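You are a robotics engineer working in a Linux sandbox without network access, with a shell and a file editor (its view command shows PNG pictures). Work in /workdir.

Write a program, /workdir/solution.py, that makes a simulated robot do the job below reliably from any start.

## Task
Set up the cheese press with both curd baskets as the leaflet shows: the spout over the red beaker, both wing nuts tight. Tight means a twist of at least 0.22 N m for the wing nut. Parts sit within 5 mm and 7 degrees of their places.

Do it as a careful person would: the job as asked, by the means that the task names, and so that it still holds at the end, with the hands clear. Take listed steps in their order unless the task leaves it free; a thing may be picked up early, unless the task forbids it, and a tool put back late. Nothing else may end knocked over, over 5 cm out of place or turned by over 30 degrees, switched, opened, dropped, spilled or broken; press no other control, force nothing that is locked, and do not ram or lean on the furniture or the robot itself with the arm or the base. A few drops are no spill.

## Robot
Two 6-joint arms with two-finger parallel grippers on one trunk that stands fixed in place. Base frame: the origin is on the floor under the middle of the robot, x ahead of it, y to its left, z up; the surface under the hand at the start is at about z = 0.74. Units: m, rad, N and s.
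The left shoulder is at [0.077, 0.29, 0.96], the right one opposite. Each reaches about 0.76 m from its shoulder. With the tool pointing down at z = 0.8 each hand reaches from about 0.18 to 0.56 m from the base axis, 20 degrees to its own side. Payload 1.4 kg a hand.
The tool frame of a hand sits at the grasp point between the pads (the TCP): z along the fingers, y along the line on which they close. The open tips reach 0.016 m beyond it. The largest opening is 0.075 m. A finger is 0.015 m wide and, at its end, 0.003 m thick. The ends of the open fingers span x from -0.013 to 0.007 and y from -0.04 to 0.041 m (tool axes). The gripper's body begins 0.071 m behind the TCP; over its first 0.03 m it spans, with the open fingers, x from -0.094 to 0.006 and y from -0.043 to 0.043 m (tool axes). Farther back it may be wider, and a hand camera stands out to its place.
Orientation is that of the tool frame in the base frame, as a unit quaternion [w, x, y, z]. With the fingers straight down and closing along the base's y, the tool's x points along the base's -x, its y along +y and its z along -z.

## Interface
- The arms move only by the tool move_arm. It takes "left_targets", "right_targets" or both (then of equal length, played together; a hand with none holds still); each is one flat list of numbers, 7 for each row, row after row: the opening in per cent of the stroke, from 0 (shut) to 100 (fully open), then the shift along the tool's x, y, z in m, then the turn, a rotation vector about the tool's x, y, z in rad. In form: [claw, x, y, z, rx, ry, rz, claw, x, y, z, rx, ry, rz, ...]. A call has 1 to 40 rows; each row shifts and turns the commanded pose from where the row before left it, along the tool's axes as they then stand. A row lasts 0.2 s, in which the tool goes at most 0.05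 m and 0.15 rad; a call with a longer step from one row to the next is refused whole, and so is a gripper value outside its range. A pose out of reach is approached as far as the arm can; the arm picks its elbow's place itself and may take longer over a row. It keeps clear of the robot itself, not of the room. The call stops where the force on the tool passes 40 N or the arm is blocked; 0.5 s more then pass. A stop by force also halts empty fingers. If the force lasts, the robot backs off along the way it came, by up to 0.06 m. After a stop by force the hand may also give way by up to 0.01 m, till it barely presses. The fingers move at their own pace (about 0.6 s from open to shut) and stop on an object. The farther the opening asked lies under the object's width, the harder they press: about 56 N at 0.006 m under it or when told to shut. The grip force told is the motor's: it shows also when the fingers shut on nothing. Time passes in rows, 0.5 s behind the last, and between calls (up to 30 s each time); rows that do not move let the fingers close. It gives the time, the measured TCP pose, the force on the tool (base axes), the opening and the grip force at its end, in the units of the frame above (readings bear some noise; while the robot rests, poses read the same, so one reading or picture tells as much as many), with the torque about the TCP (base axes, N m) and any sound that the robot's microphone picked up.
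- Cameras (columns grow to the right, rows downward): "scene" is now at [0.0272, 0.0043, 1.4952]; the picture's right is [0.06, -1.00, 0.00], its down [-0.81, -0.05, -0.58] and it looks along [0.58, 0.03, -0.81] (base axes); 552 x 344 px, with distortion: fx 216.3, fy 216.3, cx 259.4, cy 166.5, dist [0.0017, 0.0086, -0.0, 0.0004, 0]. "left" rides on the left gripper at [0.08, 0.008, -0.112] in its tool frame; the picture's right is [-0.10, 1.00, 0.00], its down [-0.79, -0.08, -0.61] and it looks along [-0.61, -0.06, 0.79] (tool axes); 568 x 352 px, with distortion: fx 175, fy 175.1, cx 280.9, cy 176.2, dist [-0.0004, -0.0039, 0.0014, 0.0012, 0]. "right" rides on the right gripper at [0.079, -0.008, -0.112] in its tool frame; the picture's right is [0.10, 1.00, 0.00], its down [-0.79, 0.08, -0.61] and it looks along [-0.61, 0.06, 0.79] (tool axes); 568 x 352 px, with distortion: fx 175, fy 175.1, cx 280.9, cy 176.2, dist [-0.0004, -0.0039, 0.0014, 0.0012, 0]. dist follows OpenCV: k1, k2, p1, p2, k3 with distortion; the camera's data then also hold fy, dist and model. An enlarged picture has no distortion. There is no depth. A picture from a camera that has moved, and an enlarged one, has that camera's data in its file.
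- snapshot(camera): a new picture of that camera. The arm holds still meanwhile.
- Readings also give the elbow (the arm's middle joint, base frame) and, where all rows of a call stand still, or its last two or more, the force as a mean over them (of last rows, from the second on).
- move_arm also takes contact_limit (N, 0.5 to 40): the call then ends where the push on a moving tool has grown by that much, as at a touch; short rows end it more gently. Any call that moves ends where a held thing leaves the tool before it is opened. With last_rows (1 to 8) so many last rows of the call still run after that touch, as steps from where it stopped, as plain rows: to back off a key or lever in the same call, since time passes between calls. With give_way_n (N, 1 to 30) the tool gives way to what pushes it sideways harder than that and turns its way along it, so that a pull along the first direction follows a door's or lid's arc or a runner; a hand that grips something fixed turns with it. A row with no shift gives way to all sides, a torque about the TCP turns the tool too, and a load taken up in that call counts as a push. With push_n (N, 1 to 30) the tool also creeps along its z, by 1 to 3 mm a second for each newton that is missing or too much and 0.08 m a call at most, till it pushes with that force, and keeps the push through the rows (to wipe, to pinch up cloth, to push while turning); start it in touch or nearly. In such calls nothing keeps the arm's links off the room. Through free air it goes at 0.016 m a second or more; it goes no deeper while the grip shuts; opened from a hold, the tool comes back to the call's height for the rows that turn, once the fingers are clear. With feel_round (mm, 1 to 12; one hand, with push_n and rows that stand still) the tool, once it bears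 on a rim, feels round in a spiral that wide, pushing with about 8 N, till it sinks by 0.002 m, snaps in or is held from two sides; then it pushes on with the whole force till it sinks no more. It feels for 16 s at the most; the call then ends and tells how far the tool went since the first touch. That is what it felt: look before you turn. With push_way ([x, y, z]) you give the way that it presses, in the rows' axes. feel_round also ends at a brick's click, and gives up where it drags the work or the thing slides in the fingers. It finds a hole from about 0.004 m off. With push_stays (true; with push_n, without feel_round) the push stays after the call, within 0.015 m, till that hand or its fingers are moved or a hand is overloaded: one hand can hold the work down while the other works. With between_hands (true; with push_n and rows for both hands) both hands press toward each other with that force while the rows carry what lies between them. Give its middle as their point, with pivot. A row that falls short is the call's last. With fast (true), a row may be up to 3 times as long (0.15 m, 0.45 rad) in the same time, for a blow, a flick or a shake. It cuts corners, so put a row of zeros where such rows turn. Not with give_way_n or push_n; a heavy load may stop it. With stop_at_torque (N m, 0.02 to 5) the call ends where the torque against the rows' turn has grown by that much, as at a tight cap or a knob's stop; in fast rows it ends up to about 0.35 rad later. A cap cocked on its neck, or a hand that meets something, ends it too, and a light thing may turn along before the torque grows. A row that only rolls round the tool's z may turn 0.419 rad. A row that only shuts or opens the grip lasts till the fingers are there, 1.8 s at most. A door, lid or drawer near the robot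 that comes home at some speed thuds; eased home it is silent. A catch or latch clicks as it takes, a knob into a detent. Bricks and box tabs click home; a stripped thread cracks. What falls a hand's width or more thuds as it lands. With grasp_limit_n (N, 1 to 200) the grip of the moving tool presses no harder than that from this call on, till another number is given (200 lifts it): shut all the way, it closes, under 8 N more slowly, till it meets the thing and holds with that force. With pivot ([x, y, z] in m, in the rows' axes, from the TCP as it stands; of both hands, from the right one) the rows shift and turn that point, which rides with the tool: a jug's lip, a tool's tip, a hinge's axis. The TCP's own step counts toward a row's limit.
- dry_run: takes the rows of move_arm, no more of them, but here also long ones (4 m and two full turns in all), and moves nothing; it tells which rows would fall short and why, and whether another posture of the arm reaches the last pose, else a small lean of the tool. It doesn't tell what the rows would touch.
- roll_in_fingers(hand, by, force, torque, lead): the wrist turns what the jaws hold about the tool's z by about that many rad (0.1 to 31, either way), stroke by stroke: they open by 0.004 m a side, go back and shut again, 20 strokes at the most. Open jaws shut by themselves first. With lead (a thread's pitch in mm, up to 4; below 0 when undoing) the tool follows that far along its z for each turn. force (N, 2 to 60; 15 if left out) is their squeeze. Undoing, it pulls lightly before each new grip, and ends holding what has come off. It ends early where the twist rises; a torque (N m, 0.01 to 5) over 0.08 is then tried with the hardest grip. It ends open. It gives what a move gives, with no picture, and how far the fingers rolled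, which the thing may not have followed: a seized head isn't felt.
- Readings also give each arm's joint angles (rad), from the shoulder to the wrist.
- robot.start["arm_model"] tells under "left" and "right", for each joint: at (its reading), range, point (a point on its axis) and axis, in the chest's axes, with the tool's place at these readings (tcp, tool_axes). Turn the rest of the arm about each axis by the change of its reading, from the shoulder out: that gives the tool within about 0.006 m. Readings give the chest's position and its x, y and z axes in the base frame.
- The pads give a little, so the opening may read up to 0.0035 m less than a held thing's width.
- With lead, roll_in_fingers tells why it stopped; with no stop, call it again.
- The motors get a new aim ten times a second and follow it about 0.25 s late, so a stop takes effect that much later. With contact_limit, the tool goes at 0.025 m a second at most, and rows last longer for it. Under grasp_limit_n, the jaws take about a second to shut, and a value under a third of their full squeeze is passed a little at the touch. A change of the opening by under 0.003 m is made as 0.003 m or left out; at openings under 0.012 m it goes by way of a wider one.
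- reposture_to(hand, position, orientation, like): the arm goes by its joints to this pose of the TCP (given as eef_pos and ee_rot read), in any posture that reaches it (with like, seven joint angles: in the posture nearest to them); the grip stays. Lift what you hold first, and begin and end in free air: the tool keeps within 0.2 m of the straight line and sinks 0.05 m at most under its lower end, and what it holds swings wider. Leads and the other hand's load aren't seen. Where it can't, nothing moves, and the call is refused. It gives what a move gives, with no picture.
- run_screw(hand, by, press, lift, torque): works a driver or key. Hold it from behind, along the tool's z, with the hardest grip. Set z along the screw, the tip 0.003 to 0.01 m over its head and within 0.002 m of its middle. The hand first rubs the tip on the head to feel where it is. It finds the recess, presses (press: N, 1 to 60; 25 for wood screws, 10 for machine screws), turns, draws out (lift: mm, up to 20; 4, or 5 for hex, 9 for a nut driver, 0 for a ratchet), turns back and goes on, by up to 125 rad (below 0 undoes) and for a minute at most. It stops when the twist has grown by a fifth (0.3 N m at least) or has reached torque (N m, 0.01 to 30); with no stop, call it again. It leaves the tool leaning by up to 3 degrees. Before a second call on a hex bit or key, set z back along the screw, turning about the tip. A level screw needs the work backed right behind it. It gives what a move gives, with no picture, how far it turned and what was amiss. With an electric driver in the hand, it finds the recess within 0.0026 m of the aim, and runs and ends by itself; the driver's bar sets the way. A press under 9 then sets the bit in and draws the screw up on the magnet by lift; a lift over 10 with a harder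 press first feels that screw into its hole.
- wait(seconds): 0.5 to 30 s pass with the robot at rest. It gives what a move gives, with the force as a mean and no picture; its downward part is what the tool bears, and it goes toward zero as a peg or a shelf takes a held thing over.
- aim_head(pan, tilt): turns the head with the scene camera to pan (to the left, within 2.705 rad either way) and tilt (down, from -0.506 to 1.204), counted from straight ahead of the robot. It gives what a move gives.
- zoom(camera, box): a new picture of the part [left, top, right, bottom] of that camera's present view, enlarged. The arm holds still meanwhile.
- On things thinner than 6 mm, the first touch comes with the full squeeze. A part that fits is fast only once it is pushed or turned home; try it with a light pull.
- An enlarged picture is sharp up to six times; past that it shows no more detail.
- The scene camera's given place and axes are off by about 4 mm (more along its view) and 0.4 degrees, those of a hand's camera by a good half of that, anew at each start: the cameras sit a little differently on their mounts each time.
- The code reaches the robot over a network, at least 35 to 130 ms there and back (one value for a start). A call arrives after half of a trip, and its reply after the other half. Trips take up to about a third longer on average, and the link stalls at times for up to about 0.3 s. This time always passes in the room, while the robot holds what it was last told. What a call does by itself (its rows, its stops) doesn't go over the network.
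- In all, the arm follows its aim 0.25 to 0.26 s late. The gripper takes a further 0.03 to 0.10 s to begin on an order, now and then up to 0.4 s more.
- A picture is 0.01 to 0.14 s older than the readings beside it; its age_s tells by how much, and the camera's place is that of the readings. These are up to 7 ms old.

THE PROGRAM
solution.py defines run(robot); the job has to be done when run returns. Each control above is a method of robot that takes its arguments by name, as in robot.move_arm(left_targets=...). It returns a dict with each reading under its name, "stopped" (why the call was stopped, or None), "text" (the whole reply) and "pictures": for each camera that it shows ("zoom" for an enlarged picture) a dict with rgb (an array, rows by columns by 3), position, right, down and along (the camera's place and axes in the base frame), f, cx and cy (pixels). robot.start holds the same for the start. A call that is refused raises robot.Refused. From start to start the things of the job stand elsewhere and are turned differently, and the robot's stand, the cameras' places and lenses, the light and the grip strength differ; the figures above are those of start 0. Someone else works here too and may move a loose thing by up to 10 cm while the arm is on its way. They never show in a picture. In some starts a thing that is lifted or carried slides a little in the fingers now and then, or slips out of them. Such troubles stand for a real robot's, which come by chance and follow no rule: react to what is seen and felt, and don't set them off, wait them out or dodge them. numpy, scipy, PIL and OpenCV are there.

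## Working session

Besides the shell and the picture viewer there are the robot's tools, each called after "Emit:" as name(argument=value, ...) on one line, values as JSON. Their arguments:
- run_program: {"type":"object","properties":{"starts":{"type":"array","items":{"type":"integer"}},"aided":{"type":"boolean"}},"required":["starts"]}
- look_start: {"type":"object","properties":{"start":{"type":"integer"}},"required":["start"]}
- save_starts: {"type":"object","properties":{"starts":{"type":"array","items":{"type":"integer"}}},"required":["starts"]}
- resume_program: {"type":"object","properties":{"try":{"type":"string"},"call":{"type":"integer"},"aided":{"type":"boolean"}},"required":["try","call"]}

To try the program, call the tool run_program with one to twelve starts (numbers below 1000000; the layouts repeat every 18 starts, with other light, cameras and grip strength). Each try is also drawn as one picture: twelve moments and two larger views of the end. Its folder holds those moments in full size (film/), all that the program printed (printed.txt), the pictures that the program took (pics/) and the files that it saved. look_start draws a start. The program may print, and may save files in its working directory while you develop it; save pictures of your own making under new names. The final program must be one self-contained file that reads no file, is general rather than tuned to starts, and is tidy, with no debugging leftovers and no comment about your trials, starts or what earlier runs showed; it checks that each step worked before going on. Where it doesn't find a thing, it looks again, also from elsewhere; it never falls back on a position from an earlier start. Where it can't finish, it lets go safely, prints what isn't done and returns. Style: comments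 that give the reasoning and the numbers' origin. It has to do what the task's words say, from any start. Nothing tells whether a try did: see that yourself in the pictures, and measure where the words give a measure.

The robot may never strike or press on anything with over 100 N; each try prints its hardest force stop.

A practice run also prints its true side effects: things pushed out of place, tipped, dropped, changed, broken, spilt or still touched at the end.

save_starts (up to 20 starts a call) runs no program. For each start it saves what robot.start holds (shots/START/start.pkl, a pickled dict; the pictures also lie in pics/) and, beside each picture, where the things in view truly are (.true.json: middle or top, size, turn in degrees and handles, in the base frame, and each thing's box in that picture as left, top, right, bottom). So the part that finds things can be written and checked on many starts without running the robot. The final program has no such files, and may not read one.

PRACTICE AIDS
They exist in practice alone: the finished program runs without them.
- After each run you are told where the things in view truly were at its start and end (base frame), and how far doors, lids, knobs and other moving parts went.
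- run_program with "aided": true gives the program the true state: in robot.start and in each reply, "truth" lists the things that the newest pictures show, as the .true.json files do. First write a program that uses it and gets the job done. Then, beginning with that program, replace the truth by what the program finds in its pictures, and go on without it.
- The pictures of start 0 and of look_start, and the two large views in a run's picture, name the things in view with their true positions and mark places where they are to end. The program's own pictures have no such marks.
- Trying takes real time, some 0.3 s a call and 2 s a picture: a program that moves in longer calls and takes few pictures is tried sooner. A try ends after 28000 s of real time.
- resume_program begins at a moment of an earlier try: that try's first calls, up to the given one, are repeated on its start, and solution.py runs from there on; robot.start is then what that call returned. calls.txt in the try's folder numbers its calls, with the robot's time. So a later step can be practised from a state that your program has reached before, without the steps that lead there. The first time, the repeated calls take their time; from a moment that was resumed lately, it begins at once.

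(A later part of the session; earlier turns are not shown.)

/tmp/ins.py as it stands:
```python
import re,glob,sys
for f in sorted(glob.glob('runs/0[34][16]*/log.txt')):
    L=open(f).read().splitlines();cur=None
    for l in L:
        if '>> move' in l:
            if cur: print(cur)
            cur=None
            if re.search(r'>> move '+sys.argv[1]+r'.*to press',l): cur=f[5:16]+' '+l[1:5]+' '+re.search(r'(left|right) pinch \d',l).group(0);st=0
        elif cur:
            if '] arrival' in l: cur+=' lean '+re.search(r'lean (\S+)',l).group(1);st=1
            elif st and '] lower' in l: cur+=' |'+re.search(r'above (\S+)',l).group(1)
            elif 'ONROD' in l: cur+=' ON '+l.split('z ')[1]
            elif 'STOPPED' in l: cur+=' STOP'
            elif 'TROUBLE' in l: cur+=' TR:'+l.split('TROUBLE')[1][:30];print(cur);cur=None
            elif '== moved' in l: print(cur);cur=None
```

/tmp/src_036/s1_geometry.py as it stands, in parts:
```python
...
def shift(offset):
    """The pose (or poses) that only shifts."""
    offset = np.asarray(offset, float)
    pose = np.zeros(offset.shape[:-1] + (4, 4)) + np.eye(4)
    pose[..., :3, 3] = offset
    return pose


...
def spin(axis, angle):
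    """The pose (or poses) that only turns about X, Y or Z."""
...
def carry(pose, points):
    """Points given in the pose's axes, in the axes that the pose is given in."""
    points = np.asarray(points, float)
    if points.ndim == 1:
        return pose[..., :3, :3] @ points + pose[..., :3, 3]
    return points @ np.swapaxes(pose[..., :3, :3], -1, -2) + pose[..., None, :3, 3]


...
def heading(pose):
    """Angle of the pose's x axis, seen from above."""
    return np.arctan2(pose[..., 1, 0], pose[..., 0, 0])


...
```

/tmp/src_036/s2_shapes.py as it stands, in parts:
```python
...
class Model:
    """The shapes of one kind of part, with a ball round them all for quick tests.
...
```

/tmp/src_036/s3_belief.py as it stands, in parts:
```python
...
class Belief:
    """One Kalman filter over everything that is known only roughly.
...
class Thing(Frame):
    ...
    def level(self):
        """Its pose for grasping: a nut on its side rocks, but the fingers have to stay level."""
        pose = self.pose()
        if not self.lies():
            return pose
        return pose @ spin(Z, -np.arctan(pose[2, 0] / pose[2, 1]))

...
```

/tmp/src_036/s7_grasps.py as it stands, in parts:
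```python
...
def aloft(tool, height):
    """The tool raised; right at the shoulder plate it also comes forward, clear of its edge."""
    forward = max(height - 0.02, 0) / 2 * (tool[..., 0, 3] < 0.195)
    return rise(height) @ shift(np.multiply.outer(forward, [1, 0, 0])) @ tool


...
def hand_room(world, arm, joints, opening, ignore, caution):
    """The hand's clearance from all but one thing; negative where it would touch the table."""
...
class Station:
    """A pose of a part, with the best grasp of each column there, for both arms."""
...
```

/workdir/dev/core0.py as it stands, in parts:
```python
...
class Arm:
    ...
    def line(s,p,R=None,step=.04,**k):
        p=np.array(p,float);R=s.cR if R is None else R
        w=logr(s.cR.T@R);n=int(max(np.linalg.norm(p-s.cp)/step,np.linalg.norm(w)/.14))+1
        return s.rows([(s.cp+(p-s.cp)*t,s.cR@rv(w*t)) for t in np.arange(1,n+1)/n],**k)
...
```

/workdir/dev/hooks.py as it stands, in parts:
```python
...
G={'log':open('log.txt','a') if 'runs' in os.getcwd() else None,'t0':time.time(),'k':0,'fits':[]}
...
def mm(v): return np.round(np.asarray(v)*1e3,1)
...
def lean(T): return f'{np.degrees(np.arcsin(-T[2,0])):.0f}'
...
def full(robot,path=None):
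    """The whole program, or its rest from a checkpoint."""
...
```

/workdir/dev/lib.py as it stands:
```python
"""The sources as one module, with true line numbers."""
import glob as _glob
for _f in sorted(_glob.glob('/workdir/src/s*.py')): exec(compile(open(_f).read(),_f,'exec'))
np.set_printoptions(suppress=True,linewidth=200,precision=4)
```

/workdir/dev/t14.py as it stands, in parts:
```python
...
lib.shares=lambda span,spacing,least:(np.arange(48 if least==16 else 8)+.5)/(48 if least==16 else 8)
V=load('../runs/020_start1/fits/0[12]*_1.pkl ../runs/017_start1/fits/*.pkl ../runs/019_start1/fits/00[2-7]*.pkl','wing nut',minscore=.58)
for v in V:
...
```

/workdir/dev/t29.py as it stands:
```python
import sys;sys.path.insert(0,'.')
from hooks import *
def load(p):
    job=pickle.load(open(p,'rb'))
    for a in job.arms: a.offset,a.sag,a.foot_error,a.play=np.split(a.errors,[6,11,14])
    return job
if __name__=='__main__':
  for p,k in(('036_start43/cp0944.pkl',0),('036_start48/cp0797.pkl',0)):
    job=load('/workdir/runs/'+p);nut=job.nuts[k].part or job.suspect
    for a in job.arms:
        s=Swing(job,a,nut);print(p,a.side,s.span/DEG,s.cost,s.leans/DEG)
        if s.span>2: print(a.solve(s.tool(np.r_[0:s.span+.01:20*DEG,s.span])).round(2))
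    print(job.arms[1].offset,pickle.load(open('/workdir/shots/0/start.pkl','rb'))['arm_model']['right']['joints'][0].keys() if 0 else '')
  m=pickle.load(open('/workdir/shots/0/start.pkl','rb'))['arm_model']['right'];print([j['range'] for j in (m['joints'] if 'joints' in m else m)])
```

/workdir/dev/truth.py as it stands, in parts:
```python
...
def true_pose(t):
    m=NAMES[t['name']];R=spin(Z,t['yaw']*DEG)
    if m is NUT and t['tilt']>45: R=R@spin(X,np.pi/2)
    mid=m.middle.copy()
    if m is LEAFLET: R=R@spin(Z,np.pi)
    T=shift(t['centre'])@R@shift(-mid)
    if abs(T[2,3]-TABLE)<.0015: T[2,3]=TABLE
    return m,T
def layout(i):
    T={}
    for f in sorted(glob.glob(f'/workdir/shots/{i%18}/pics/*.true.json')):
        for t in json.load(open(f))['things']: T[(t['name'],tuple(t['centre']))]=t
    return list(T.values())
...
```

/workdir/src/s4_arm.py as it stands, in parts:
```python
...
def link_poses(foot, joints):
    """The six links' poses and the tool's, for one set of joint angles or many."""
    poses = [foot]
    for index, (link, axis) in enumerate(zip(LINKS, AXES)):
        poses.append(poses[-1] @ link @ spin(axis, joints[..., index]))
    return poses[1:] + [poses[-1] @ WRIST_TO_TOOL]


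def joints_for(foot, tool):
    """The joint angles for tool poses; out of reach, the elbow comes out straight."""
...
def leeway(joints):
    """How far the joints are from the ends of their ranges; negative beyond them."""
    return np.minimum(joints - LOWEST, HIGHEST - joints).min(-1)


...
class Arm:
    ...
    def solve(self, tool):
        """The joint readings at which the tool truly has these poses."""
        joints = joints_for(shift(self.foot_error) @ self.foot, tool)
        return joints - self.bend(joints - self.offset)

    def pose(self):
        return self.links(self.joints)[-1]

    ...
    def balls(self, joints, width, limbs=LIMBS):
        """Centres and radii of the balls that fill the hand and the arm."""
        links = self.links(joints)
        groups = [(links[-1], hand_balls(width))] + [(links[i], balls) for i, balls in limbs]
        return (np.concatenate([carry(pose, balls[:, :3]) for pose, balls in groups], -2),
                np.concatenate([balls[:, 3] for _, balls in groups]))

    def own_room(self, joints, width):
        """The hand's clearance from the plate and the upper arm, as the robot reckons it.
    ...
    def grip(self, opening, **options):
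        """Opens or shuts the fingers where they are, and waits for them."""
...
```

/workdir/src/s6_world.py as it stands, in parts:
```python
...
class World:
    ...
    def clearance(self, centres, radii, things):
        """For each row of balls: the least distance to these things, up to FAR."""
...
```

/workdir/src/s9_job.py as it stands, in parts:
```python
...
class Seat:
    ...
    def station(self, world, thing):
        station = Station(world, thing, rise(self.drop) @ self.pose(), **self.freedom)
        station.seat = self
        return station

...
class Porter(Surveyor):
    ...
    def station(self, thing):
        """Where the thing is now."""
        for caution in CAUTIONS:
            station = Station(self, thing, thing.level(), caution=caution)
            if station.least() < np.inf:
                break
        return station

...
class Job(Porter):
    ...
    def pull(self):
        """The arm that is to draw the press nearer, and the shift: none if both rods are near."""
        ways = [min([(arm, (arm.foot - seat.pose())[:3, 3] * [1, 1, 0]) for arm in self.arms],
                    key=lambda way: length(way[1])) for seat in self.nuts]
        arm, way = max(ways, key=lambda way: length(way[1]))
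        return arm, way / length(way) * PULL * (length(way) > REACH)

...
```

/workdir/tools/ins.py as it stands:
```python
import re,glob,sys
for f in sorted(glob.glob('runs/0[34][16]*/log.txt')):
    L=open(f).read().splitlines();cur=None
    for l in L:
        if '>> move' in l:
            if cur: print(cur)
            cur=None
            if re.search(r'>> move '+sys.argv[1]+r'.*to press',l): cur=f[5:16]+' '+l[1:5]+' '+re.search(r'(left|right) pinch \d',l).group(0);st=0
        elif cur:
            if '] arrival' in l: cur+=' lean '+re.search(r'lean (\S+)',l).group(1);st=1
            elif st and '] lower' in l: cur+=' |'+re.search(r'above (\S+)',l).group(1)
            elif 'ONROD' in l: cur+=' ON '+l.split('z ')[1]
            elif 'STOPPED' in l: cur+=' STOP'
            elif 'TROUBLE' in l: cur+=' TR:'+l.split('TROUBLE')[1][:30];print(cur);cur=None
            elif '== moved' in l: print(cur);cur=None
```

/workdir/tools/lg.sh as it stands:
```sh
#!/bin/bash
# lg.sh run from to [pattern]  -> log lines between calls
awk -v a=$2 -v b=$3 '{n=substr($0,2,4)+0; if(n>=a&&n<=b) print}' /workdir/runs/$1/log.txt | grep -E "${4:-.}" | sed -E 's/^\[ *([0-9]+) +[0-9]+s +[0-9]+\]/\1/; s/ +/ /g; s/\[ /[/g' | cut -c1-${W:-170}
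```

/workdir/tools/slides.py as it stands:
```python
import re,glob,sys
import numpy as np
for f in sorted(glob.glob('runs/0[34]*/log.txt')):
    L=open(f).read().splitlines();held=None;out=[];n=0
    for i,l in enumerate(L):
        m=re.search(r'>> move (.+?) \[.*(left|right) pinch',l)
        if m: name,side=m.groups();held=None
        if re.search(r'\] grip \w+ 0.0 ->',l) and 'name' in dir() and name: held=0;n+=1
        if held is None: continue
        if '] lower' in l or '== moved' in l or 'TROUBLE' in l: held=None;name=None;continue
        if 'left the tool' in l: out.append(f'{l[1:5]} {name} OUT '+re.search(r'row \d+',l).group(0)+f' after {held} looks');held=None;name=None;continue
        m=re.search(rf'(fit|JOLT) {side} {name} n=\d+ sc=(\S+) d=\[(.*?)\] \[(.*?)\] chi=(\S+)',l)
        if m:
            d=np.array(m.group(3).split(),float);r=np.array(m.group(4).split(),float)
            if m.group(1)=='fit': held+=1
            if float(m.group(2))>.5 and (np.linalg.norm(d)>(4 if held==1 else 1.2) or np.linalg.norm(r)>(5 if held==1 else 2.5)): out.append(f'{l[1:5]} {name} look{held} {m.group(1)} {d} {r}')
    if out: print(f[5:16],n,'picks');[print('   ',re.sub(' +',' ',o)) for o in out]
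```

```bash
cd /workdir/dev; cat > t40.py <<'E'
from t29 import *
job=load('/workdir/runs/041_start60/cp0896.pkl')
G['robot']=type('R',(),{'n':0,'clock':0,'truth':[]})()
for t in job.things: print(t.model.name,t.pose()[:3,3].round(3),round(heading(t.pose())/DEG))
bar=job.all(BAR)[0]
print('pull',job.pull()[1])
for c in (1,.6,.3,0):
    for nm,st in (('start',Station(job,bar,bar.level(),caution=c)),('end',Station(job,bar,job.bar.pose(),caution=c,**job.bar.freedom))):
        print(c,nm,[(k[0].side[0],PINCHES[BAR].index(k[1]),int(np.isfinite(v).sum()),round(v.min(),1)) for k,v in st.costs.items()])
for a in job.arms: print(a.side,np.degrees(a.offset).round(1),mm(a.foot_error))
E
python t40.py; W=170 ../tools/lg.sh 041_start60 890 900
```

```text
chassis [0.   0.   0.74] 0
press [0.525 0.062 0.739] -96
leaflet [0.875 0.151 0.739] -87
basket [0.525 0.063 0.801] -146
tray [0.524 0.062 0.797] -97
drip plate [0.527 0.063 0.854] 4
bar [ 0.392 -0.345  0.74 ] 9
follower [0.527 0.063 0.829] -46
follower [0.527 0.061 0.894] -36
parts board [ 0.443 -0.266  0.74 ] -90
beaker [0.443 0.071 0.764] 5
washer [ 0.468 -0.266  0.756] 0
washer [ 0.515 -0.266  0.756] 0
wing nut [0.283 0.056 0.748] -99
wing nut [ 0.548 -0.315  0.748] 17
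basket [0.525 0.062 0.865] 34
pull [-0. -0.  0.]
1 start [('l', 0, 0, np.float64(inf)), ('l', 1, 0, np.float64(inf)), ('l', 2, 0, np.float64(inf)), ('l', 3, 0, np.float64(inf)), ('r', 0, 20, np.float64(0.2)), ('r', 1, 20, np.float64(0.3)), ('r', 2, 20, np.float64(0.6)), ('r', 3, 15, np.float64(1.1))]
1 end [('l', 0, 0, np.float64(inf)), ('l', 1, 0, np.float64(inf)), ('l', 2, 0, np.float64(inf)), ('l', 3, 0, np.float64(inf)), ('r', 0, 2, np.float64(1.9)), ('r', 1, 2, np.float64(1.9)), ('r', 2, 2, np.float64(1.9)), ('r', 3, 2, np.float64(2.2))]
0.6 start [('l', 0, 0, np.float64(inf)), ('l', 1, 0, np.float64(inf)), ('l', 2, 0, np.float64(inf)), ('l', 3, 0, np.float64(inf)), ('r', 0, 20, np.float64(0.2)), ('r', 1, 21, np.float64(0.3)), ('r', 2, 20, np.float64(0.6)), ('r', 3, 15, np.float64(1.1))]
0.6 end [('l', 0, 0, np.float64(inf)), ('l', 1, 0, np.float64(inf)), ('l', 2, 0, np.float64(inf)), ('l', 3, 0, np.float64(inf)), ('r', 0, 2, np.float64(1.9)), ('r', 1, 3, np.float64(1.8)), ('r', 2, 2, np.float64(1.9)), ('r', 3, 2, np.float64(2.2))]
0.3 start [('l', 0, 0, np.float64(inf)), ('l', 1, 0, np.float64(inf)), ('l', 2, 0, np.float64(inf)), ('l', 3, 0, np.float64(inf)), ('r', 0, 20, np.float64(0.2)), ('r', 1, 21, np.float64(0.3)), ('r', 2, 20, np.float64(0.6)), ('r', 3, 16, np.float64(1.1))]
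0.3 end [('l', 0, 0, np.float64(inf)), ('l', 1, 0, np.float64(inf)), ('l', 2, 1, np.float64(5.6)), ('l', 3, 0, np.float64(inf)), ('r', 0, 2, np.float64(1.9)), ('r', 1, 3, np.float64(1.7)), ('r', 2, 2, np.float64(1.9)), ('r', 3, 3, np.float64(2.2))]
0 start [('l', 0, 0, np.float64(inf)), ('l', 1, 0, np.float64(inf)), ('l', 2, 0, np.float64(inf)), ('l', 3, 0, np.float64(inf)), ('r', 0, 22, np.float64(0.2)), ('r', 1, 23, np.float64(0.3)), ('r', 2, 21, np.float64(0.6)), ('r', 3, 16, np.float64(1.1))]
0 end [('l', 0, 0, np.float64(inf)), ('l', 1, 0, np.float64(inf)), ('l', 2, 1, np.float64(5.6)), ('l', 3, 0, np.float64(inf)), ('r', 0, 2, np.float64(1.9)), ('r', 1, 3, np.float64(1.7)), ('r', 2, 2, np.float64(1.9)), ('r', 3, 3, np.float64(2.2))]
left [ 0.1  0.1  0.3  0.9  0.5 -2.5] [ 4.9 -0.7  3. ]
right [-0.3  0.3  0.2 -2.1  0.5 -0.2] [-7.4  2.   5.2]
891 grip left 58.0 -> 58.0 0.0N
895 fit left follower n=244 sc=0.86 d=[0.1 0.3 0.4] [-0.1 0.5 0. ] chi=0.5 sig=[1.7 1.7 1.6]
896 fit scene follower n=85 sc=0.68 d=[0.2 0.2 0.2] [0. -0.1 0. ] chi=0.7 sig=[0.6 0.6 0.6]
896 == moved follower off seat [1.2 1. 0.4] [0. 0. 59.9] | est-true [0.3 2.7 -0.5] true [0.527, 0.058, 0.91] tilt 0 yaw 97.0
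896 >> draw_near [0.5246 0.062 0.7391]
896 CHECKPOINT cp0896 call 896
896 >> fill bar
896 CHECKPOINT cp0896 call 896
896 !! TROUBLE neither arm can bring the bar to its place @ plan:209 < fill:484
896 >> recover 
896 >> clear_hands 
897 travel left to [0.081 0.609 1.068] q [1.5 0.02 -0.12 -0.3 0. -0. ]
898 fit scene press n=301 sc=0.77 d=[0.2 0.1 0. ] [0. -0. 0.] chi=0.7 sig=[0.2 0.3 0.2]
899 fit scene bar n=233 sc=0.94 d=[0.1 -0.1 -0.2] [-0.1 -0. 0. ] chi=0.6 sig=[0.2 0.3 0.5]
900 fit scene follower n=89 sc=0.80 d=[-0.1 -0. 0.1] [-0. -0. -0.] chi=0.3 sig=[0.3 0.3 0.4]
```

```bash
cd /workdir/dev; cat > t41.py <<'E'
from t29 import *
job=load('/workdir/runs/041_start60/cp0896.pkl')
bar=job.all(BAR)[0];arm=job.arms[1]
p=PINCHES[BAR][3]
print(job.bar.freedom)
for col in range(p.tools.shape[1]):
  for row in range(2):
    T=job.bar.pose()@p.tools[row,col]
    q=arm.solve(np.stack([T,aloft(T,job.bar.freedom['hover'])]))
    if leeway(q).min()>-.25: print(row,col,'x',round(p.tools[row,col][0,3]*1e3),'z-axis',T[:3,2].round(2),'q',q[1].round(2),'lee',leeway(q).round(2),'room',mm(hand_room(job,arm,q,p.opening,bar,1)))
st=Station(job,bar,bar.level());en=job.bar.station(job,bar)
for k in st.costs:
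    if k[0] is arm: print(np.flatnonzero(np.isfinite(st.costs[k])),np.flatnonzero(np.isfinite(en.costs[k])))
print(LEANS/DEG)
E
python t41.py
```

```text
{'hover': 0.055}
1 10 x 67 z-axis [ 0.07  0.76 -0.64] q [ 0.41  0.84 -0.88 -0.46  0.73  0.86] lee [0.32 0.02] room [20.  41.6]
1 11 x 67 z-axis [ 0.08  0.81 -0.57] q [ 0.38  0.75 -0.68 -0.64  0.81  0.83] lee [0.46 0.22] room [19.6 41.4]
1 12 x 68 z-axis [ 0.08  0.86 -0.5 ] q [ 0.36  0.69 -0.52 -0.81  0.88  0.79] lee [0.58 0.38] room [19.1 40.8]
0 13 x 67 z-axis [ 0.07  0.76 -0.64] q [ 0.3   0.7  -0.38 -0.73  0.78 -2.15] lee [-0.09 -0.09] room [20.5 32. ]
0 14 x 66 z-axis [ 0.06  0.64 -0.77] q [ 0.33  0.76 -0.61 -0.47  0.62 -2.11] lee [-0.05 -0.05] room [20.3 35.1]
0 15 x 64 z-axis [ 0.04  0.5  -0.87] q [ 0.37  0.9  -0.95 -0.17  0.46 -2.1 ] lee [-0.04 -0.05] room [20.6 37. ]
[ 1  2  3  4  5  6  7  8  9 10 14 15 16 17 18 19 20 21 22 23] [12 25]
[ 1  2  3  4  5  6  7  8  9 10 15 16 17 18 19 20 21 22 23 24] [12 26]
[ 0  1  2  3  4  5  6  7  8  9 10 16 17 18 19 20 21 22 23 24] [11 12]
[ 0  1  2  3  4  5  6 17 18 19 20 21 22 23 24] [11 12]
[-50. -40. -30. -20. -10.   0.  10.  20.  30.  35.  40.  45.  50.  55.  60.]
```

```bash
cd /workdir/dev; cat plan_test.py truth.py; cat ../tools/both.sh
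```

```text
from truth import *
import time,sys
def world(i):
    w=Job(Fake(i))
    for t in layout(i):
        m,T=true_pose(t);th=[x for x in w.missing if x.model is m][0];th.local=T;w.missing.remove(th);w.things.append(th)
    w.lost,w.missing=w.missing,[]
    w.ground=np.array([t.pose()[:3,3] for t in w.things[1:] if t.model is not LEAFLET])
    for a in w.arms: a.joints=parked(a);a.command=link_poses(a.foot,a.joints)[-1]
    return w
if __name__=='__main__':
  for i in map(int,sys.argv[1:]) if sys.argv[1:] else range(18):
    t0=time.time();w=world(i);out=[];legs=[]
    def move(th,c,to):
        lean=lambda T:f'{np.degrees(np.arcsin(-T[2,0])):.0f}';m=th.model
        a=c.arm;a.way=c;c.roll=np.eye(4);a.held=th;th.put(a,a.pose()@inverse(c.tool),np.zeros((6,6)));c.turn=to.arrival(w,a);a.held=a.way=None
        legs.append(f"{c.arm.side[0]}{PINCHES[m].index(c.pinch)}/{c.cost:.1f}/>{lean(to.pose()@c.turn@c.tool)}");w.c=c.cost
        th.put(to.base,to.pose()@(c.turn if m is not WASHER else np.eye(4)),np.zeros((6,6)))
    w.move=move
    for n in w.all(NUT): w.make_way(n)
    if legs: out.append('ASIDE:'+'+'.join(legs))
    w.nuts.sort(key=lambda seat: -seat.pose()[0, 3])
    for seat in w.seats[:-2]+w.nuts:
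        legs=[]
        if seat is w.bar:
            arm,pull=w.pull()
            if pull.any():
                class Stop(Exception): pass
                def travel(arm,T): out.append(f'PULL:{arm.side[0]} {(pull*1e3).round()} grip {((inverse(w.press.pose())@T@rise(.04))[:3,3]*1e3).round()} lean {np.degrees(np.arccos(-T[2,2])):.0f} q {arm.solve(T).round(1)}');raise Stop
                w.travel=travel
                try: w.draw_near(w.press.pose()[:3,3]);out.append('NOPULL')
                except Stop: pass
                w.press.local=shift(pull)@w.press.local
                out.append('free %.0f'%(1e3*w.clearance(carry(w.press.pose(),PRESS.inside)[None],0,[t for t in w.things if t.parent is not w.press and t is not w.press])[0]))
        try: w.fill(seat)
        except Trouble: legs.append('FAIL')
        if len(legs)>1 or w.c>3 or 'FAIL' in legs: out.append(seat.model.name[:3]+':'+'+'.join(legs))
    for s in w.nuts:
        if s.part:
            s.part.local=s.part.local@rise(-.006)
    for s in w.nuts:
        if s.part: sw=max((Swing(w,a,s.part) for a in w.arms),key=lambda swing:swing.span-swing.cost/2);out.append(f'sw {sw.arm.side[0]}{sw.span/DEG:.0f}')
    print(i,' '.join(out),'%.0fs'%(time.time()-t0),flush=True)
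from lib import *
import json,glob,pickle
NAMES={'press base':PRESS,'whey beaker':BEAKER,'spouted tray':TRAY,'drip plate':PLATE,'curd basket':BASKET,'wooden follower':FOLLOWER,'press bar':BAR,'steel washer':WASHER,'wing nut':NUT,'parts board':BOARD,'leaflet':LEAFLET}
def true_pose(t):
    m=NAMES[t['name']];R=spin(Z,t['yaw']*DEG)
    if m is NUT and t['tilt']>45: R=R@spin(X,np.pi/2)
    mid=m.middle.copy()
    if m is LEAFLET: R=R@spin(Z,np.pi)
    T=shift(t['centre'])@R@shift(-mid)
    if abs(T[2,3]-TABLE)<.0015: T[2,3]=TABLE
    return m,T
def layout(i):
    T={}
    for f in sorted(glob.glob(f'/workdir/shots/{i%18}/pics/*.true.json')):
        for t in json.load(open(f))['things']: T[(t['name'],tuple(t['centre']))]=t
    return list(T.values())
class Fake:
    Refused=ValueError
    def __init__(s,i): s.start=pickle.load(open(f'/workdir/shots/{i}/start.pkl','rb'))
    def aim_head(s,**k): pass
    def snapshot(s,camera): return s.start
#!/bin/bash
# both.sh script "args A" "args B"
cd /workdir; export OMP_NUM_THREADS=1 OPENBLAS_NUM_THREADS=1
timeout 570 python $1 $2 > /tmp/a.txt 2>&1 &
timeout 570 python $1 $3 > /tmp/b.txt 2>&1
wait; cat /tmp/a.txt /tmp/b.txt
```

```bash
cd /workdir/dev; rm -f ../view/*; python - <<'E'
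from truth import *
im=np.full((3*420,6*300,3),255,np.uint8)
cols={PRESS:(160,110,40),BEAKER:(220,0,0),TRAY:(0,140,200),PLATE:(0,0,200),BASKET:(0,160,0),FOLLOWER:(120,60,0),BAR:(200,140,0),WASHER:(90,90,90),NUT:(255,0,255),BOARD:(140,140,60),LEAFLET:(0,0,0)}
for i in range(18):
    o=np.array([i%6*300,i//6*420])
    def px(p): return (o+np.stack([(p[...,0]-.12)*330,(0.68-p[...,1])*330],-1)).astype(np.int32)
    cv2.rectangle(im,tuple(o),tuple(o+[299,419]),(200,200,200));cv2.putText(im,str(i),tuple(o+[4,16]),0,.6,(0,0,0),2)
    cv2.line(im,tuple(px(np.array([.1625,.43]))),tuple(px(np.array([.1625,-.43]))),(0,0,0))
    s=''
    for t in layout(i):
        m,T=true_pose(t)
        for sh in (m.shapes if m in(PRESS,TRAY) else [m]):
            h=carry(T,m.hull if sh is m else Model('x',[sh]).hull);cv2.polylines(im,[cv2.convexHull(px(h))],True,cols[m],1,cv2.LINE_AA)
        if m is PRESS: s=f'{T[:2,3].round(3)} yaw {t["yaw"]}'
    print(i,s,len(layout(i)))
cv2.imwrite('../view/lay.png',im[...,::-1])
E
```

```text
0 [0.39  0.153] yaw 92.0 14
1 [0.453 0.036] yaw -175.0 14
2 [0.367 0.113] yaw 178.0 14
3 [0.481 0.175] yaw 90.0 14
4 [0.505 0.147] yaw -85.0 14
5 [0.42  0.059] yaw 89.0 14
6 [0.526 0.06 ] yaw -96.0 14
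7 [0.55 0.05] yaw -90.0 14
8 [0.47  0.209] yaw -79.0 14
9 [0.384 0.091] yaw -10.0 14
10 [0.355 0.073] yaw -88.0 15
11 [0.45 0.15] yaw -90.0 14
12 [0.473 0.127] yaw -9.0 14
13 [0.535 0.098] yaw 0.0 14
14 [0.403 0.196] yaw -90.0 14
15 [0.489 0.161] yaw -88.0 14
16 [0.493 0.056] yaw 4.0 14
17 [0.396 0.165] yaw -91.0 15
```

View /workdir/view/lay.png

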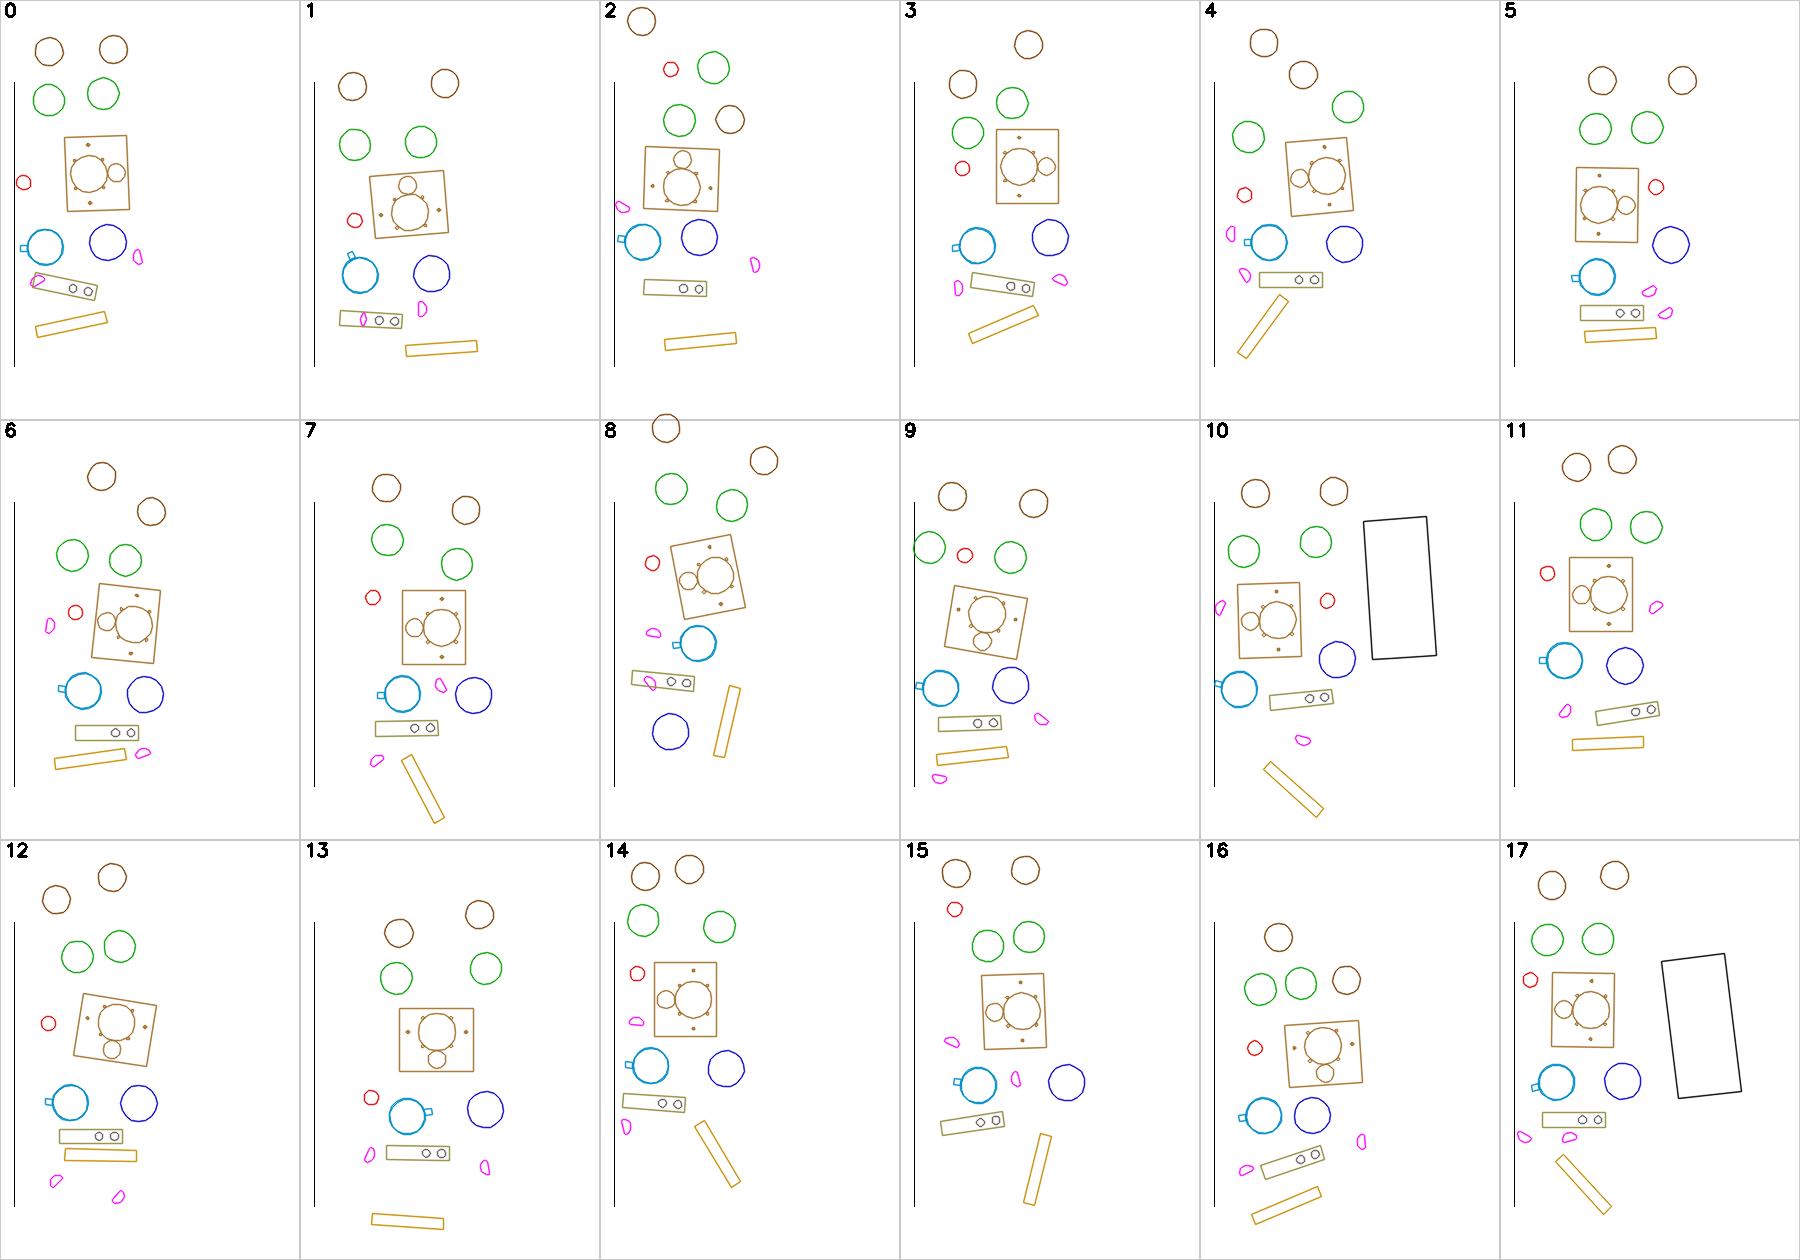

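```bash
cd /workdir; sed -i "s/runs\/0\[34\]\[16\]\*/runs\/'+(sys.argv[2] if sys.argv[2:] else '041')+'*/" tools/ins.py; for p in washer bar follower; do echo $p; python tools/ins.py $p | sed -E 's/ +/ /g; s/041_start//; s/pinch/p/' | cut -c1-130; done
```

```text
washer
54 944 right p 0 lean 29 |-1.5 |0.2 ON [-0.4 0.4 7.5] elev 30 tilt 0.9
54 999 left p 0 lean 29 |-0.6 |-0.3 ON [-0.7 0.4 7.4] elev 29 tilt 0.8
56 553 left p 0 lean 34 |0.2 |-1.2 ON [-0.1 -0.1 5.7] elev 24 tilt 0.5
56 604 right p 0 lean 20 |-2.3 |0.2 ON [-0.5 0.3 6.6] elev 38 tilt 0.4
62 505 left p 0 lean 19 |-0.9 |-0.8 ON [-0.6 0.4 6.6] elev 39 tilt 0.8
62 547 left p 0 lean 20 |-0.9 |0.1 ON [-0.6 0.4 6.9] elev 39 tilt 0.8
63 507 right p 0 lean 20 |4.1 |4.7 |-0.2 |-0.7 ON [0.2 0.2 6.1] elev 38 tilt 0.6
63 599 left p 0 lean 39 |0.0 |-0.4 ON [0.3 0.5 6.9] elev 17 tilt 0.5
64 563 right p 0 lean 34 |0.4 |0.1 ON [-0.5 -0.1 6.3] elev 24 tilt 0.9
64 613 right p 0 lean 19 |0.1 |0.2 ON [-0.1 0.2 7. ] elev 40 tilt 1.1
66 519 right p 0 lean 34 |4.3 |3.8 |-0.6 |-1.9 ON [-0.6 0.1 4.9] elev 24 tilt 1.0
66 622 left p 0 lean 39 |-4.0 |-0.6 ON [-1.2 0.6 6.6] elev 19 tilt 1.1
67 657 right p 0 lean 35 |3.5 |4.0 |-1.6 |-0.7 ON [-0.3 0.4 6. ] elev 23 tilt 0.6
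67 767 right p 0 lean 60 |4.4 |4.8 |-0.5 |0.3 ON [ 0.4 -0.3 7.4] elev -2 tilt 9.9
68 480 left p 0 lean 19 |-1.4 |0.1 ON [-0.8 0.4 6.8] elev 39 tilt 0.6
68 530 left p 0 lean 19 |-0.6 |0.3 ON [-0.6 -0. 6.9] elev 38 tilt 0.8
70 532 right p 0 lean 30 |-0.6 |-1.1 ON [-0.5 -0.1 5.8] elev 28 tilt 1.4
70 588 right p 0 lean 50 |-3.5 |-0.9 ON [ 0.5 -0.1 6.1] elev 8 tilt 0.7
bar
54 841 right p 1 lean 50 |-0.0 |8.3 |0.4 |3.0 ON [ 1. -0.4 0.5] elev 15 tilt 1.5
56 487 right p 0 lean 45 |-0.3 |3.8 ON [ 0.2 0.5 -0.3] elev 18 tilt 0.2
62 448 left p 0 lean 30 |-0.6 |2.0 ON [-0.7 0.2 -0.4] elev 30 tilt 1.2
63 426 right p 1 lean -29 |-2.2 |3.9 ON [-0. 0.8 0.4] elev 84 tilt 0.6
64 495 right p 1 lean 20 |-0.0 |2.4 ON [ 0.9 -0.9 -0.5] elev 37 tilt 0.4
66 455 left p 1 lean 20 |-1.1 |2.4 ON [ 0.9 -0. -0.3] elev 35 tilt 0.2
67 595 left p 1 lean 29 |0.3 |3.1 ON [ 1.2 0.3 -0.4] elev 27 tilt 0.4
68 420 left p 0 lean 20 |-0.7 |2.6 ON [ 0.1 -0.3 -0.5] elev 39 tilt 0.5
70 467 right p 1 lean 45 |-2.5 |6.1 ON [1.2 1. 2.9] elev 13 tilt 0.6
follower
54 647 left p 0 lean 10 |-1.0 |2.7
54 795 left p 0 lean 10 |-1.0 |2.4
56 293 left p 0 lean 10 |-0.5 |3.2
56 437 left p 0 lean 20 |0.2 |3.2
58 213 left p 0 lean 9 |-1.7 |3.5
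59 220 left p 0 lean 9 |-0.2 |3.4
60 684 left p 0 lean 19 |-0.5 |2.9
60 832 left p 0 lean 30 |-1.1 |3.2
62 235 left p 0 lean 10 |-4.3 |3.0
62 368 left p 0 lean 35 |-0.1 |2.4
63 234 left p 0 lean 10 |-0.2 |3.3
63 378 left p 0 lean 20 |-0.6 |3.3
64 251 left p 0 lean 10 |-4.0 |3.4
64 428 left p 0 lean 10 |-0.4 |3.1
66 242 left p 0 lean 10 |0.0 |3.0
66 372 left p 0 lean 20 |0.1 |2.4
67 329 left p 0 lean 20 |0.4 |3.3
67 489 left p 0 lean 39 |-0.3 |3.2
68 212 left p 0 lean 10 |-1.0 |3.5
68 343 left p 0 lean 10 |-1.8 |3.1
70 235 left p 0 lean 20 |-0.1 |3.7
70 398 left p 0 lean 30 |0.0 |2.9
```

```bash
cd /workdir; W=230 tools/lg.sh 041_start54 200 500 '>> move|STOPPED|travel|settle|lower|grip' | head -50 | cut -c1-200;  W=230 tools/lg.sh 041_start56 960 1140 '>> move|STOPPED|settle|lower' | cut -c1-220
```

```text
223 >> move beaker [0.187 0.124 0.74 ] left pinch 0 cost 2.3 lean -11 to press [0.471 0.153 0.761]
224 travel left to [0.199 0.122 0.815] q [-0.8 0.32 0.63 -0.83 -0.1 0.36]
225 settle left miss [-0.4 1.1 -2.4] 0.35
227 settle left miss [-1.3 0.6 -1.6] 0.09
235 settle left miss [-1.7 0.4 -0.9] 0.32
237 STOPPED ["left hand out of reach, approached as far as the arm can: row 1 (row 1: the arm would meet the robot's body; short by 0.004 m and 0.0 rad)"]
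238 !! TROUBLE the left arm was short of its aim @ send:225 < send:172 < steer:287 < lower:314 < pick_up:232 < move:213
239 grip left 60.0 -> 60.0 0.1N
241 travel left to [0.084 0.597 1.062] q [1.5 0.01 -0.1 -0.31 -0.01 0. ]
248 fit scene follower n=177 sc=0.85 d=[-0.3 -0.4 0.8] [0.1 -0.1 0. ] chi=1.5 sig=[0.2 0.5 0.7]
249 fit scene follower n=164 sc=0.83 d=[-0. -0.1 0.2] [0.1 -0. 0. ] chi=0.9 sig=[0.4 0.5 0.7]
268 travel right to [0.17 0.043 0.926] q [1.37 0.34 0.05 -0.43 0.06 1.45]
273 >> move beaker [0.189 0.125 0.74 ] left pinch 0 cost 2.4 lean -10 to press [0.471 0.153 0.76 ]
274 travel right to [0.08 -0.611 1.064] q [-1.5 -0. -0.09 -0.3 0. 0. ]
275 travel left to [0.203 0.124 0.816] q [-0.79 0.33 0.62 -0.82 -0.08 0.36]
276 settle left miss [-1.7 -0.2 -2.3] 0.28
278 settle left miss [-1.3 -0.4 -2.5] 0.39
281 settle left miss [-0.8 -0.1 -1.9] 0.22
283 STOPPED ["left hand out of reach, approached as far as the arm can: row 1 (row 1: the arm would meet the robot's body; short by 0.004 m and 0.0 rad)"]
284 !! TROUBLE the left arm was short of its aim @ send:225 < send:172 < steer:287 < lower:314 < pick_up:232 < move:213
285 grip left 60.0 -> 60.0 0.1N
287 travel left to [0.085 0.594 1.067] q [1.5 0. -0.11 -0.29 0. 0. ]
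294 fit scene follower n=177 sc=0.84 d=[-0.2 -0.4 0.7] [0.1 -0. 0. ] chi=1.4 sig=[0.2 0.4 0.6]
295 fit scene follower n=164 sc=0.83 d=[-0.1 -0.1 0.2] [0. -0. 0.] chi=0.7 sig=[0.4 0.5 0.6]
314 travel left to [0.218 0.549 0.966] q [1.15 -0.1 0.41 -0.51 0.04 1.87]
319 travel left to [0.085 0.595 1.064] q [1.5 -0. -0.09 -0.3 0. 0. ]
320 travel right to [0.234 -0.382 0.875] q [-0.35 0.24 0.52 -0.47 -0.02 0.17]
327 travel right to [0.254 -0.009 0.918] q [1.04 0.37 0.04 -0.41 0.16 1.28]
334 >> move beaker [0.188 0.124 0.74 ] left pinch 0 cost 3.5 lean -10 to press [0.471 0.153 0.76 ]
335 travel right to [0.079 -0.61 1.065] q [-1.5 -0.01 -0.08 -0.3 0. 0.01]
336 travel left to [0.201 0.124 0.815] q [-0.8 0.32 0.63 -0.83 -0.09 0.36]
338 settle left miss [-0.4 -0.4 -0.6] 0.18
340 settle left miss [-0.7 -0.2 -1.2] 0.22
342 STOPPED ["left hand out of reach, approached as far as the arm can: row 1 (row 1: the arm would meet the robot's body; short by 0.003 m and 0.0 rad)"]
343 !! TROUBLE the left arm was short of its aim @ send:225 < send:172 < follow:254 < sweep:265 < glide:272 < settle:291 < pick_up:230 < move:213
344 grip left 60.0 -> 60.0 0.0N
346 travel left to [0.085 0.594 1.063] q [1.5 0. -0.1 -0.3 -0.01 0. ]
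353 fit scene follower n=177 sc=0.84 d=[-0.2 -0.4 0.6] [0.1 -0. 0. ] chi=1.2 sig=[0.2 0.4 0.6]
354 fit scene follower n=164 sc=0.83 d=[-0.1 -0.1 0.2] [0. -0. 0.] chi=0.6 sig=[0.3 0.4 0.6]
373 travel left to [0.212 0.484 0.938] q [0.96 0.38 0.08 -0.14 -0.13 -0.19]
380 travel left to [0.184 -0.014 0.924] q [-1.39 0.43 -0.01 -0.27 0.09 -1.23]
385 >> move beaker [0.186 0.121 0.74 ] right pinch 1 cost 5.5 lean 45 to press [0.471 0.153 0.76 ]
386 travel left to [0.086 0.595 1.065] q [1.49 -0.01 -0.09 -0.3 0.01 0.01]
387 STOPPED ["right hand out of reach, approached as far as the arm can: row 39 (row 39: the arm would meet the robot's body; short by 0.006 m and 0.0 rad)"]
388 !! TROUBLE the right arm was short of its aim @ send:225 < send:172 < follow:254 < travel:235 < pick_up:224 < move:213
389 travel right to [0.079 -0.615 1.062] q [-1.5 0.01 -0.09 -0.31 0.01 0.01]
396 fit scene follower n=177 sc=0.84 d=[-0.2 -0.3 0.5] [0.1 -0. 0. ] chi=1.2 sig=[0.2 0.4 0.5]
397 fit scene follower n=164 sc=0.84 d=[-0.1 -0.1 0.1] [0. -0. 0.] chi=0.5 sig=[0.3 0.4 0.6]
416 travel left to [0.354 0.45 0.937] q [0.88 0.5 0.02 -0.3 -0.63 0.74]
426 travel left to [0.086 0.596 1.064] q [1.5 0. -0.1 -0.3 -0.01 0. ]
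973 >> move wing nut [0.188 -0.064 0.749] right pinch 1 cost 5.2 lean -35 to chassis [0.425 -0.312 0.748]
974 STOPPED ["right hand out of reach, approached as far as the arm can: row 8 (row 8: the arm would meet the robot's body; short by 0.004 m and 0.017 rad)"]
999 >> move wing nut [0.191 -0.065 0.749] right pinch 1 cost 5.4 lean -30 to chassis [0.403 -0.284 0.748]
1002 settle right miss [-1.1 1.6 -0.8] 0.42
1004 STOPPED ["right hand out of reach, approached as far as the arm can: row 3 (row 3: the arm would meet the robot's body; short by 0.007 m and 0.0 rad)"]
1005 !! TROUBLE the right arm was short of its aim @ send:225 < send:172 < follow:254 < sweep:265 < glide:272 < settle:291 < pick_up:227 < move:213
1044 >> move wing nut [0.191 -0.064 0.748] right pinch 1 cost 5.3 lean -35 to chassis [0.42 -0.301 0.748]
1047 settle right miss [-1. 0.5 -0.1] 0.62
1054 STOPPED ["right hand out of reach, approached as far as the arm can: row 3 (row 3: the arm would meet the robot's body; short by 0.006 m and 0.0 rad)"]
1055 !! TROUBLE the right arm was short of its aim @ send:225 < send:172 < follow:254 < sweep:265 < glide:272 < settle:291 < pick_up:227 < move:213
1081 >> move wing nut [0.192 -0.065 0.749] right pinch 1 cost 7.3 lean -30 to chassis [0.255 -0.088 0.748]
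1084 settle right miss [-1.1 0.8 -0.2] 0.32
1086 STOPPED ["right hand out of reach, approached as far as the arm can: row 3 (row 3: the arm would meet the robot's body; short by 0.007 m and 0.0 rad)"]
1087 !! TROUBLE the right arm was short of its aim @ send:225 < send:172 < follow:254 < sweep:265 < glide:272 < settle:291 < pick_up:227 < move:213
1136 >> move wing nut [0.191 -0.063 0.749] left pinch 2 cost 9.6 lean -30 to chassis [0.29 0.374 0.748]
```

```bash
cd /workdir/dev; ls ../runs/041_start54/*.pkl ../runs/041_start56/*.pkl | tr '\n' ' ' | sed 's/..\/runs\///g'; cat > t42.py <<'E'
from t29 import *
G['robot']=type('R',(),{'n':0,'clock':0,'truth':[]})()
for p,m,seat in (('041_start54/cp0223.pkl',BEAKER,0),('041_start56/cp0999.pkl',NUT,-1)):
    job=load('/workdir/runs/'+p);job.troubles=0
    th=[t for t in job.all(m) if t.parent is not job.press][0]
    st=job.station(th)
    for (arm,pinch),c in st.costs.items():
        for col in np.argsort(c)[:2]:
            if c[col]<np.inf:
                T=th.level()@st.tools[arm,pinch][col]
                q=arm.solve(np.array([aloft(T,h) for h in np.arange(0,.041,.005)]))
                print(p,arm.side,PINCHES[m].index(pinch),round(c[col],1),'lean',lean(T),T[:3,3].round(3),'x',T[:3,0].round(2),'own',mm(arm.own_room(q,pinch.opening)),'true',mm(job.clearance(*arm.balls(q,pinch.opening),[job.table])).min(),'reading-true',mm((link_poses(arm.foot,q[0])[-1]-T)[:3,3]))
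E
python t42.py
```

```text
041_start54/cp0008.pkl 041_start54/cp0223.pkl 041_start54/cp0273.pkl 041_start54/cp0334.pkl 041_start54/cp0385.pkl 041_start54/cp0440.pkl 041_start54/cp0483.pkl 041_start54/cp0527.pkl 041_start54/cp0573.pkl 041_start54/cp0603.pkl 041_start54/cp0647.pkl 041_start54/cp0708.pkl 041_start54/cp0755.pkl 041_start54/cp0795.pkl 041_start54/cp0841.pkl 041_start54/cp0944.pkl 041_start54/cp0999.pkl 041_start54/cp1043.pkl 041_start54/cp1319.pkl 041_start54/cp1689.pkl 041_start54/cp1746.pkl 041_start56/cp0008.pkl 041_start56/cp0140.pkl 041_start56/cp0186.pkl 041_start56/cp0243.pkl 041_start56/cp0293.pkl 041_start56/cp0335.pkl 041_start56/cp0386.pkl 041_start56/cp0437.pkl 041_start56/cp0487.pkl 041_start56/cp0553.pkl 041_start56/cp0604.pkl 041_start56/cp0652.pkl 041_start56/cp0897.pkl 041_start56/cp0973.pkl 041_start56/cp0999.pkl 041_start56/cp1044.pkl 041_start56/cp1081.pkl 041_start56/cp1136.pkl 041_start54/cp0223.pkl left 0 0.8 lean -21 [0.19  0.125 0.774] x [-0.88 -0.32  0.35] own [12.2  9.7  9.6  7.4  7.3  7.7  9.2 11.7 14.2] true 7.1 reading-true [ 1.1 -4.3  0.4]
041_start54/cp0223.pkl left 0 1.1 lean -31 [0.191 0.125 0.774] x [-0.81 -0.3   0.51] own [14.1 12.5 11.2  9.1  6.5  6.7  9.2 11.7 14.2] true 7.4 reading-true [ 1.5 -3.3 -0.7]
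041_start54/cp0223.pkl left 1 1.5 lean 45 [0.208 0.119 0.778] x [ 0.34  0.61 -0.71] own [10.  10.  10.6 11.5 14.9 15.1 15.5 18.  18. ] true 10.0 reading-true [-2.5  1.3  3.6]
041_start54/cp0223.pkl left 1 1.7 lean 50 [0.209 0.123 0.777] x [ 0.21  0.6  -0.77] own [ 9.   9.   8.9 12.7 12.7 12.6 12.5 15.1 16.3] true 11.3 reading-true [-2.5  2.   4.5]
041_start54/cp0223.pkl right 0 0.8 lean -21 [0.19  0.123 0.774] x [-0.92  0.16  0.35] own [15.3 12.6 11.1 10.5  8.5 11.  13.5 16.  18.5] true 12.2 reading-true [-0.9  6.4  6.2]
041_start54/cp0223.pkl right 0 1.2 lean -31 [0.191 0.121 0.774] x [-0.74  0.43  0.51] own [7.9 7.8 4.5 3.3 2.  2.3 4.8 7.3 9.8] true 5.0 reading-true [-0.1  5.9  6.9]
041_start54/cp0223.pkl right 1 1.4 lean 45 [0.208 0.129 0.778] x [ 0.34 -0.61 -0.71] own [12.1 12.1 12.1 12.3 16.3 16.3 17.9 18.9 18.9] true 10.0 reading-true [-2.1  5.1  6.1]
041_start54/cp0223.pkl right 1 1.4 lean 50 [0.209 0.128 0.777] x [ 0.31 -0.56 -0.77] own [14.9 16.1 16.1 16.  17.4 19.8 19.8 21.8 21.8] true 13.4 reading-true [-2.   4.7  6.4]
041_start56/cp0999.pkl left 2 5.0 lean -31 [ 0.184 -0.071  0.761] x [-0.66 -0.55  0.51] own [11.4  9.   8.9  6.8  5.5  4.9  5.   5.4  7.8] true 0.8 reading-true [ 7.4 16.8  1.5]
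041_start56/cp0999.pkl right 1 1.9 lean -35 [ 0.186 -0.075  0.759] x [-0.52  0.63  0.57] own [5.7 4.5 4.5 3.4 3.4 3.2 3.4 4.2 5.1] true 5.1 reading-true [-2.   5.3  3.1]
041_start56/cp0999.pkl right 1 1.9 lean -35 [ 0.186 -0.075  0.759] x [-0.52  0.63  0.57] own [5.7 4.5 4.5 3.4 3.4 3.2 3.4 4.2 5.1] true 5.1 reading-true [-2.   5.3  3.1]
```

```bash
cd /workdir
cat > solution.py <<'E'
import sys;sys.path.insert(0,'/workdir/dev')
from lib import *
import pickle
def run(robot):
    out=[];rng=np.random.default_rng(1)
    for side in ('left','right'):
        arm=Arm(robot,Belief(),side)
        for opening in (.058,.018):
            arm.grip(opening);n=0
            while n<90:
                T=shift([.30,rng.uniform(.0,.2)*arm.sign,rng.uniform(.755,.82)])@spin(Z,rng.uniform(-np.pi,np.pi))@spin(Y,-rng.uniform(-50,60)*DEG)@DOWN
                P=shift(np.outer(np.arange(0,.2,.001),[-1,0,0]))@T
                q=joints_for(arm.foot,P);own=arm.own_room(q,opening);k=np.argmax(own<-.012)
                if k<20 or leeway(q[:k]).min()<.05 or leeway(joints_for(arm.foot,shift([0.03,0,.1])@T))<.05: continue
                poses=np.array([arm.command,shift([0.03,0,.1])@T,T,P[k]])
                rows=np.insert(gap(poses[:-1],poses[1:]),0,100*opening/STROKE,1)
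                r=robot.dry_run(**{side+'_targets':rows.ravel().tolist()});n+=1
                out.append((side,opening,T,P[k],r['text']))
                if n<3: print(r['text'])
    pickle.dump(out,open('dry.pkl','wb'))
E
```

```text
(no output)
```

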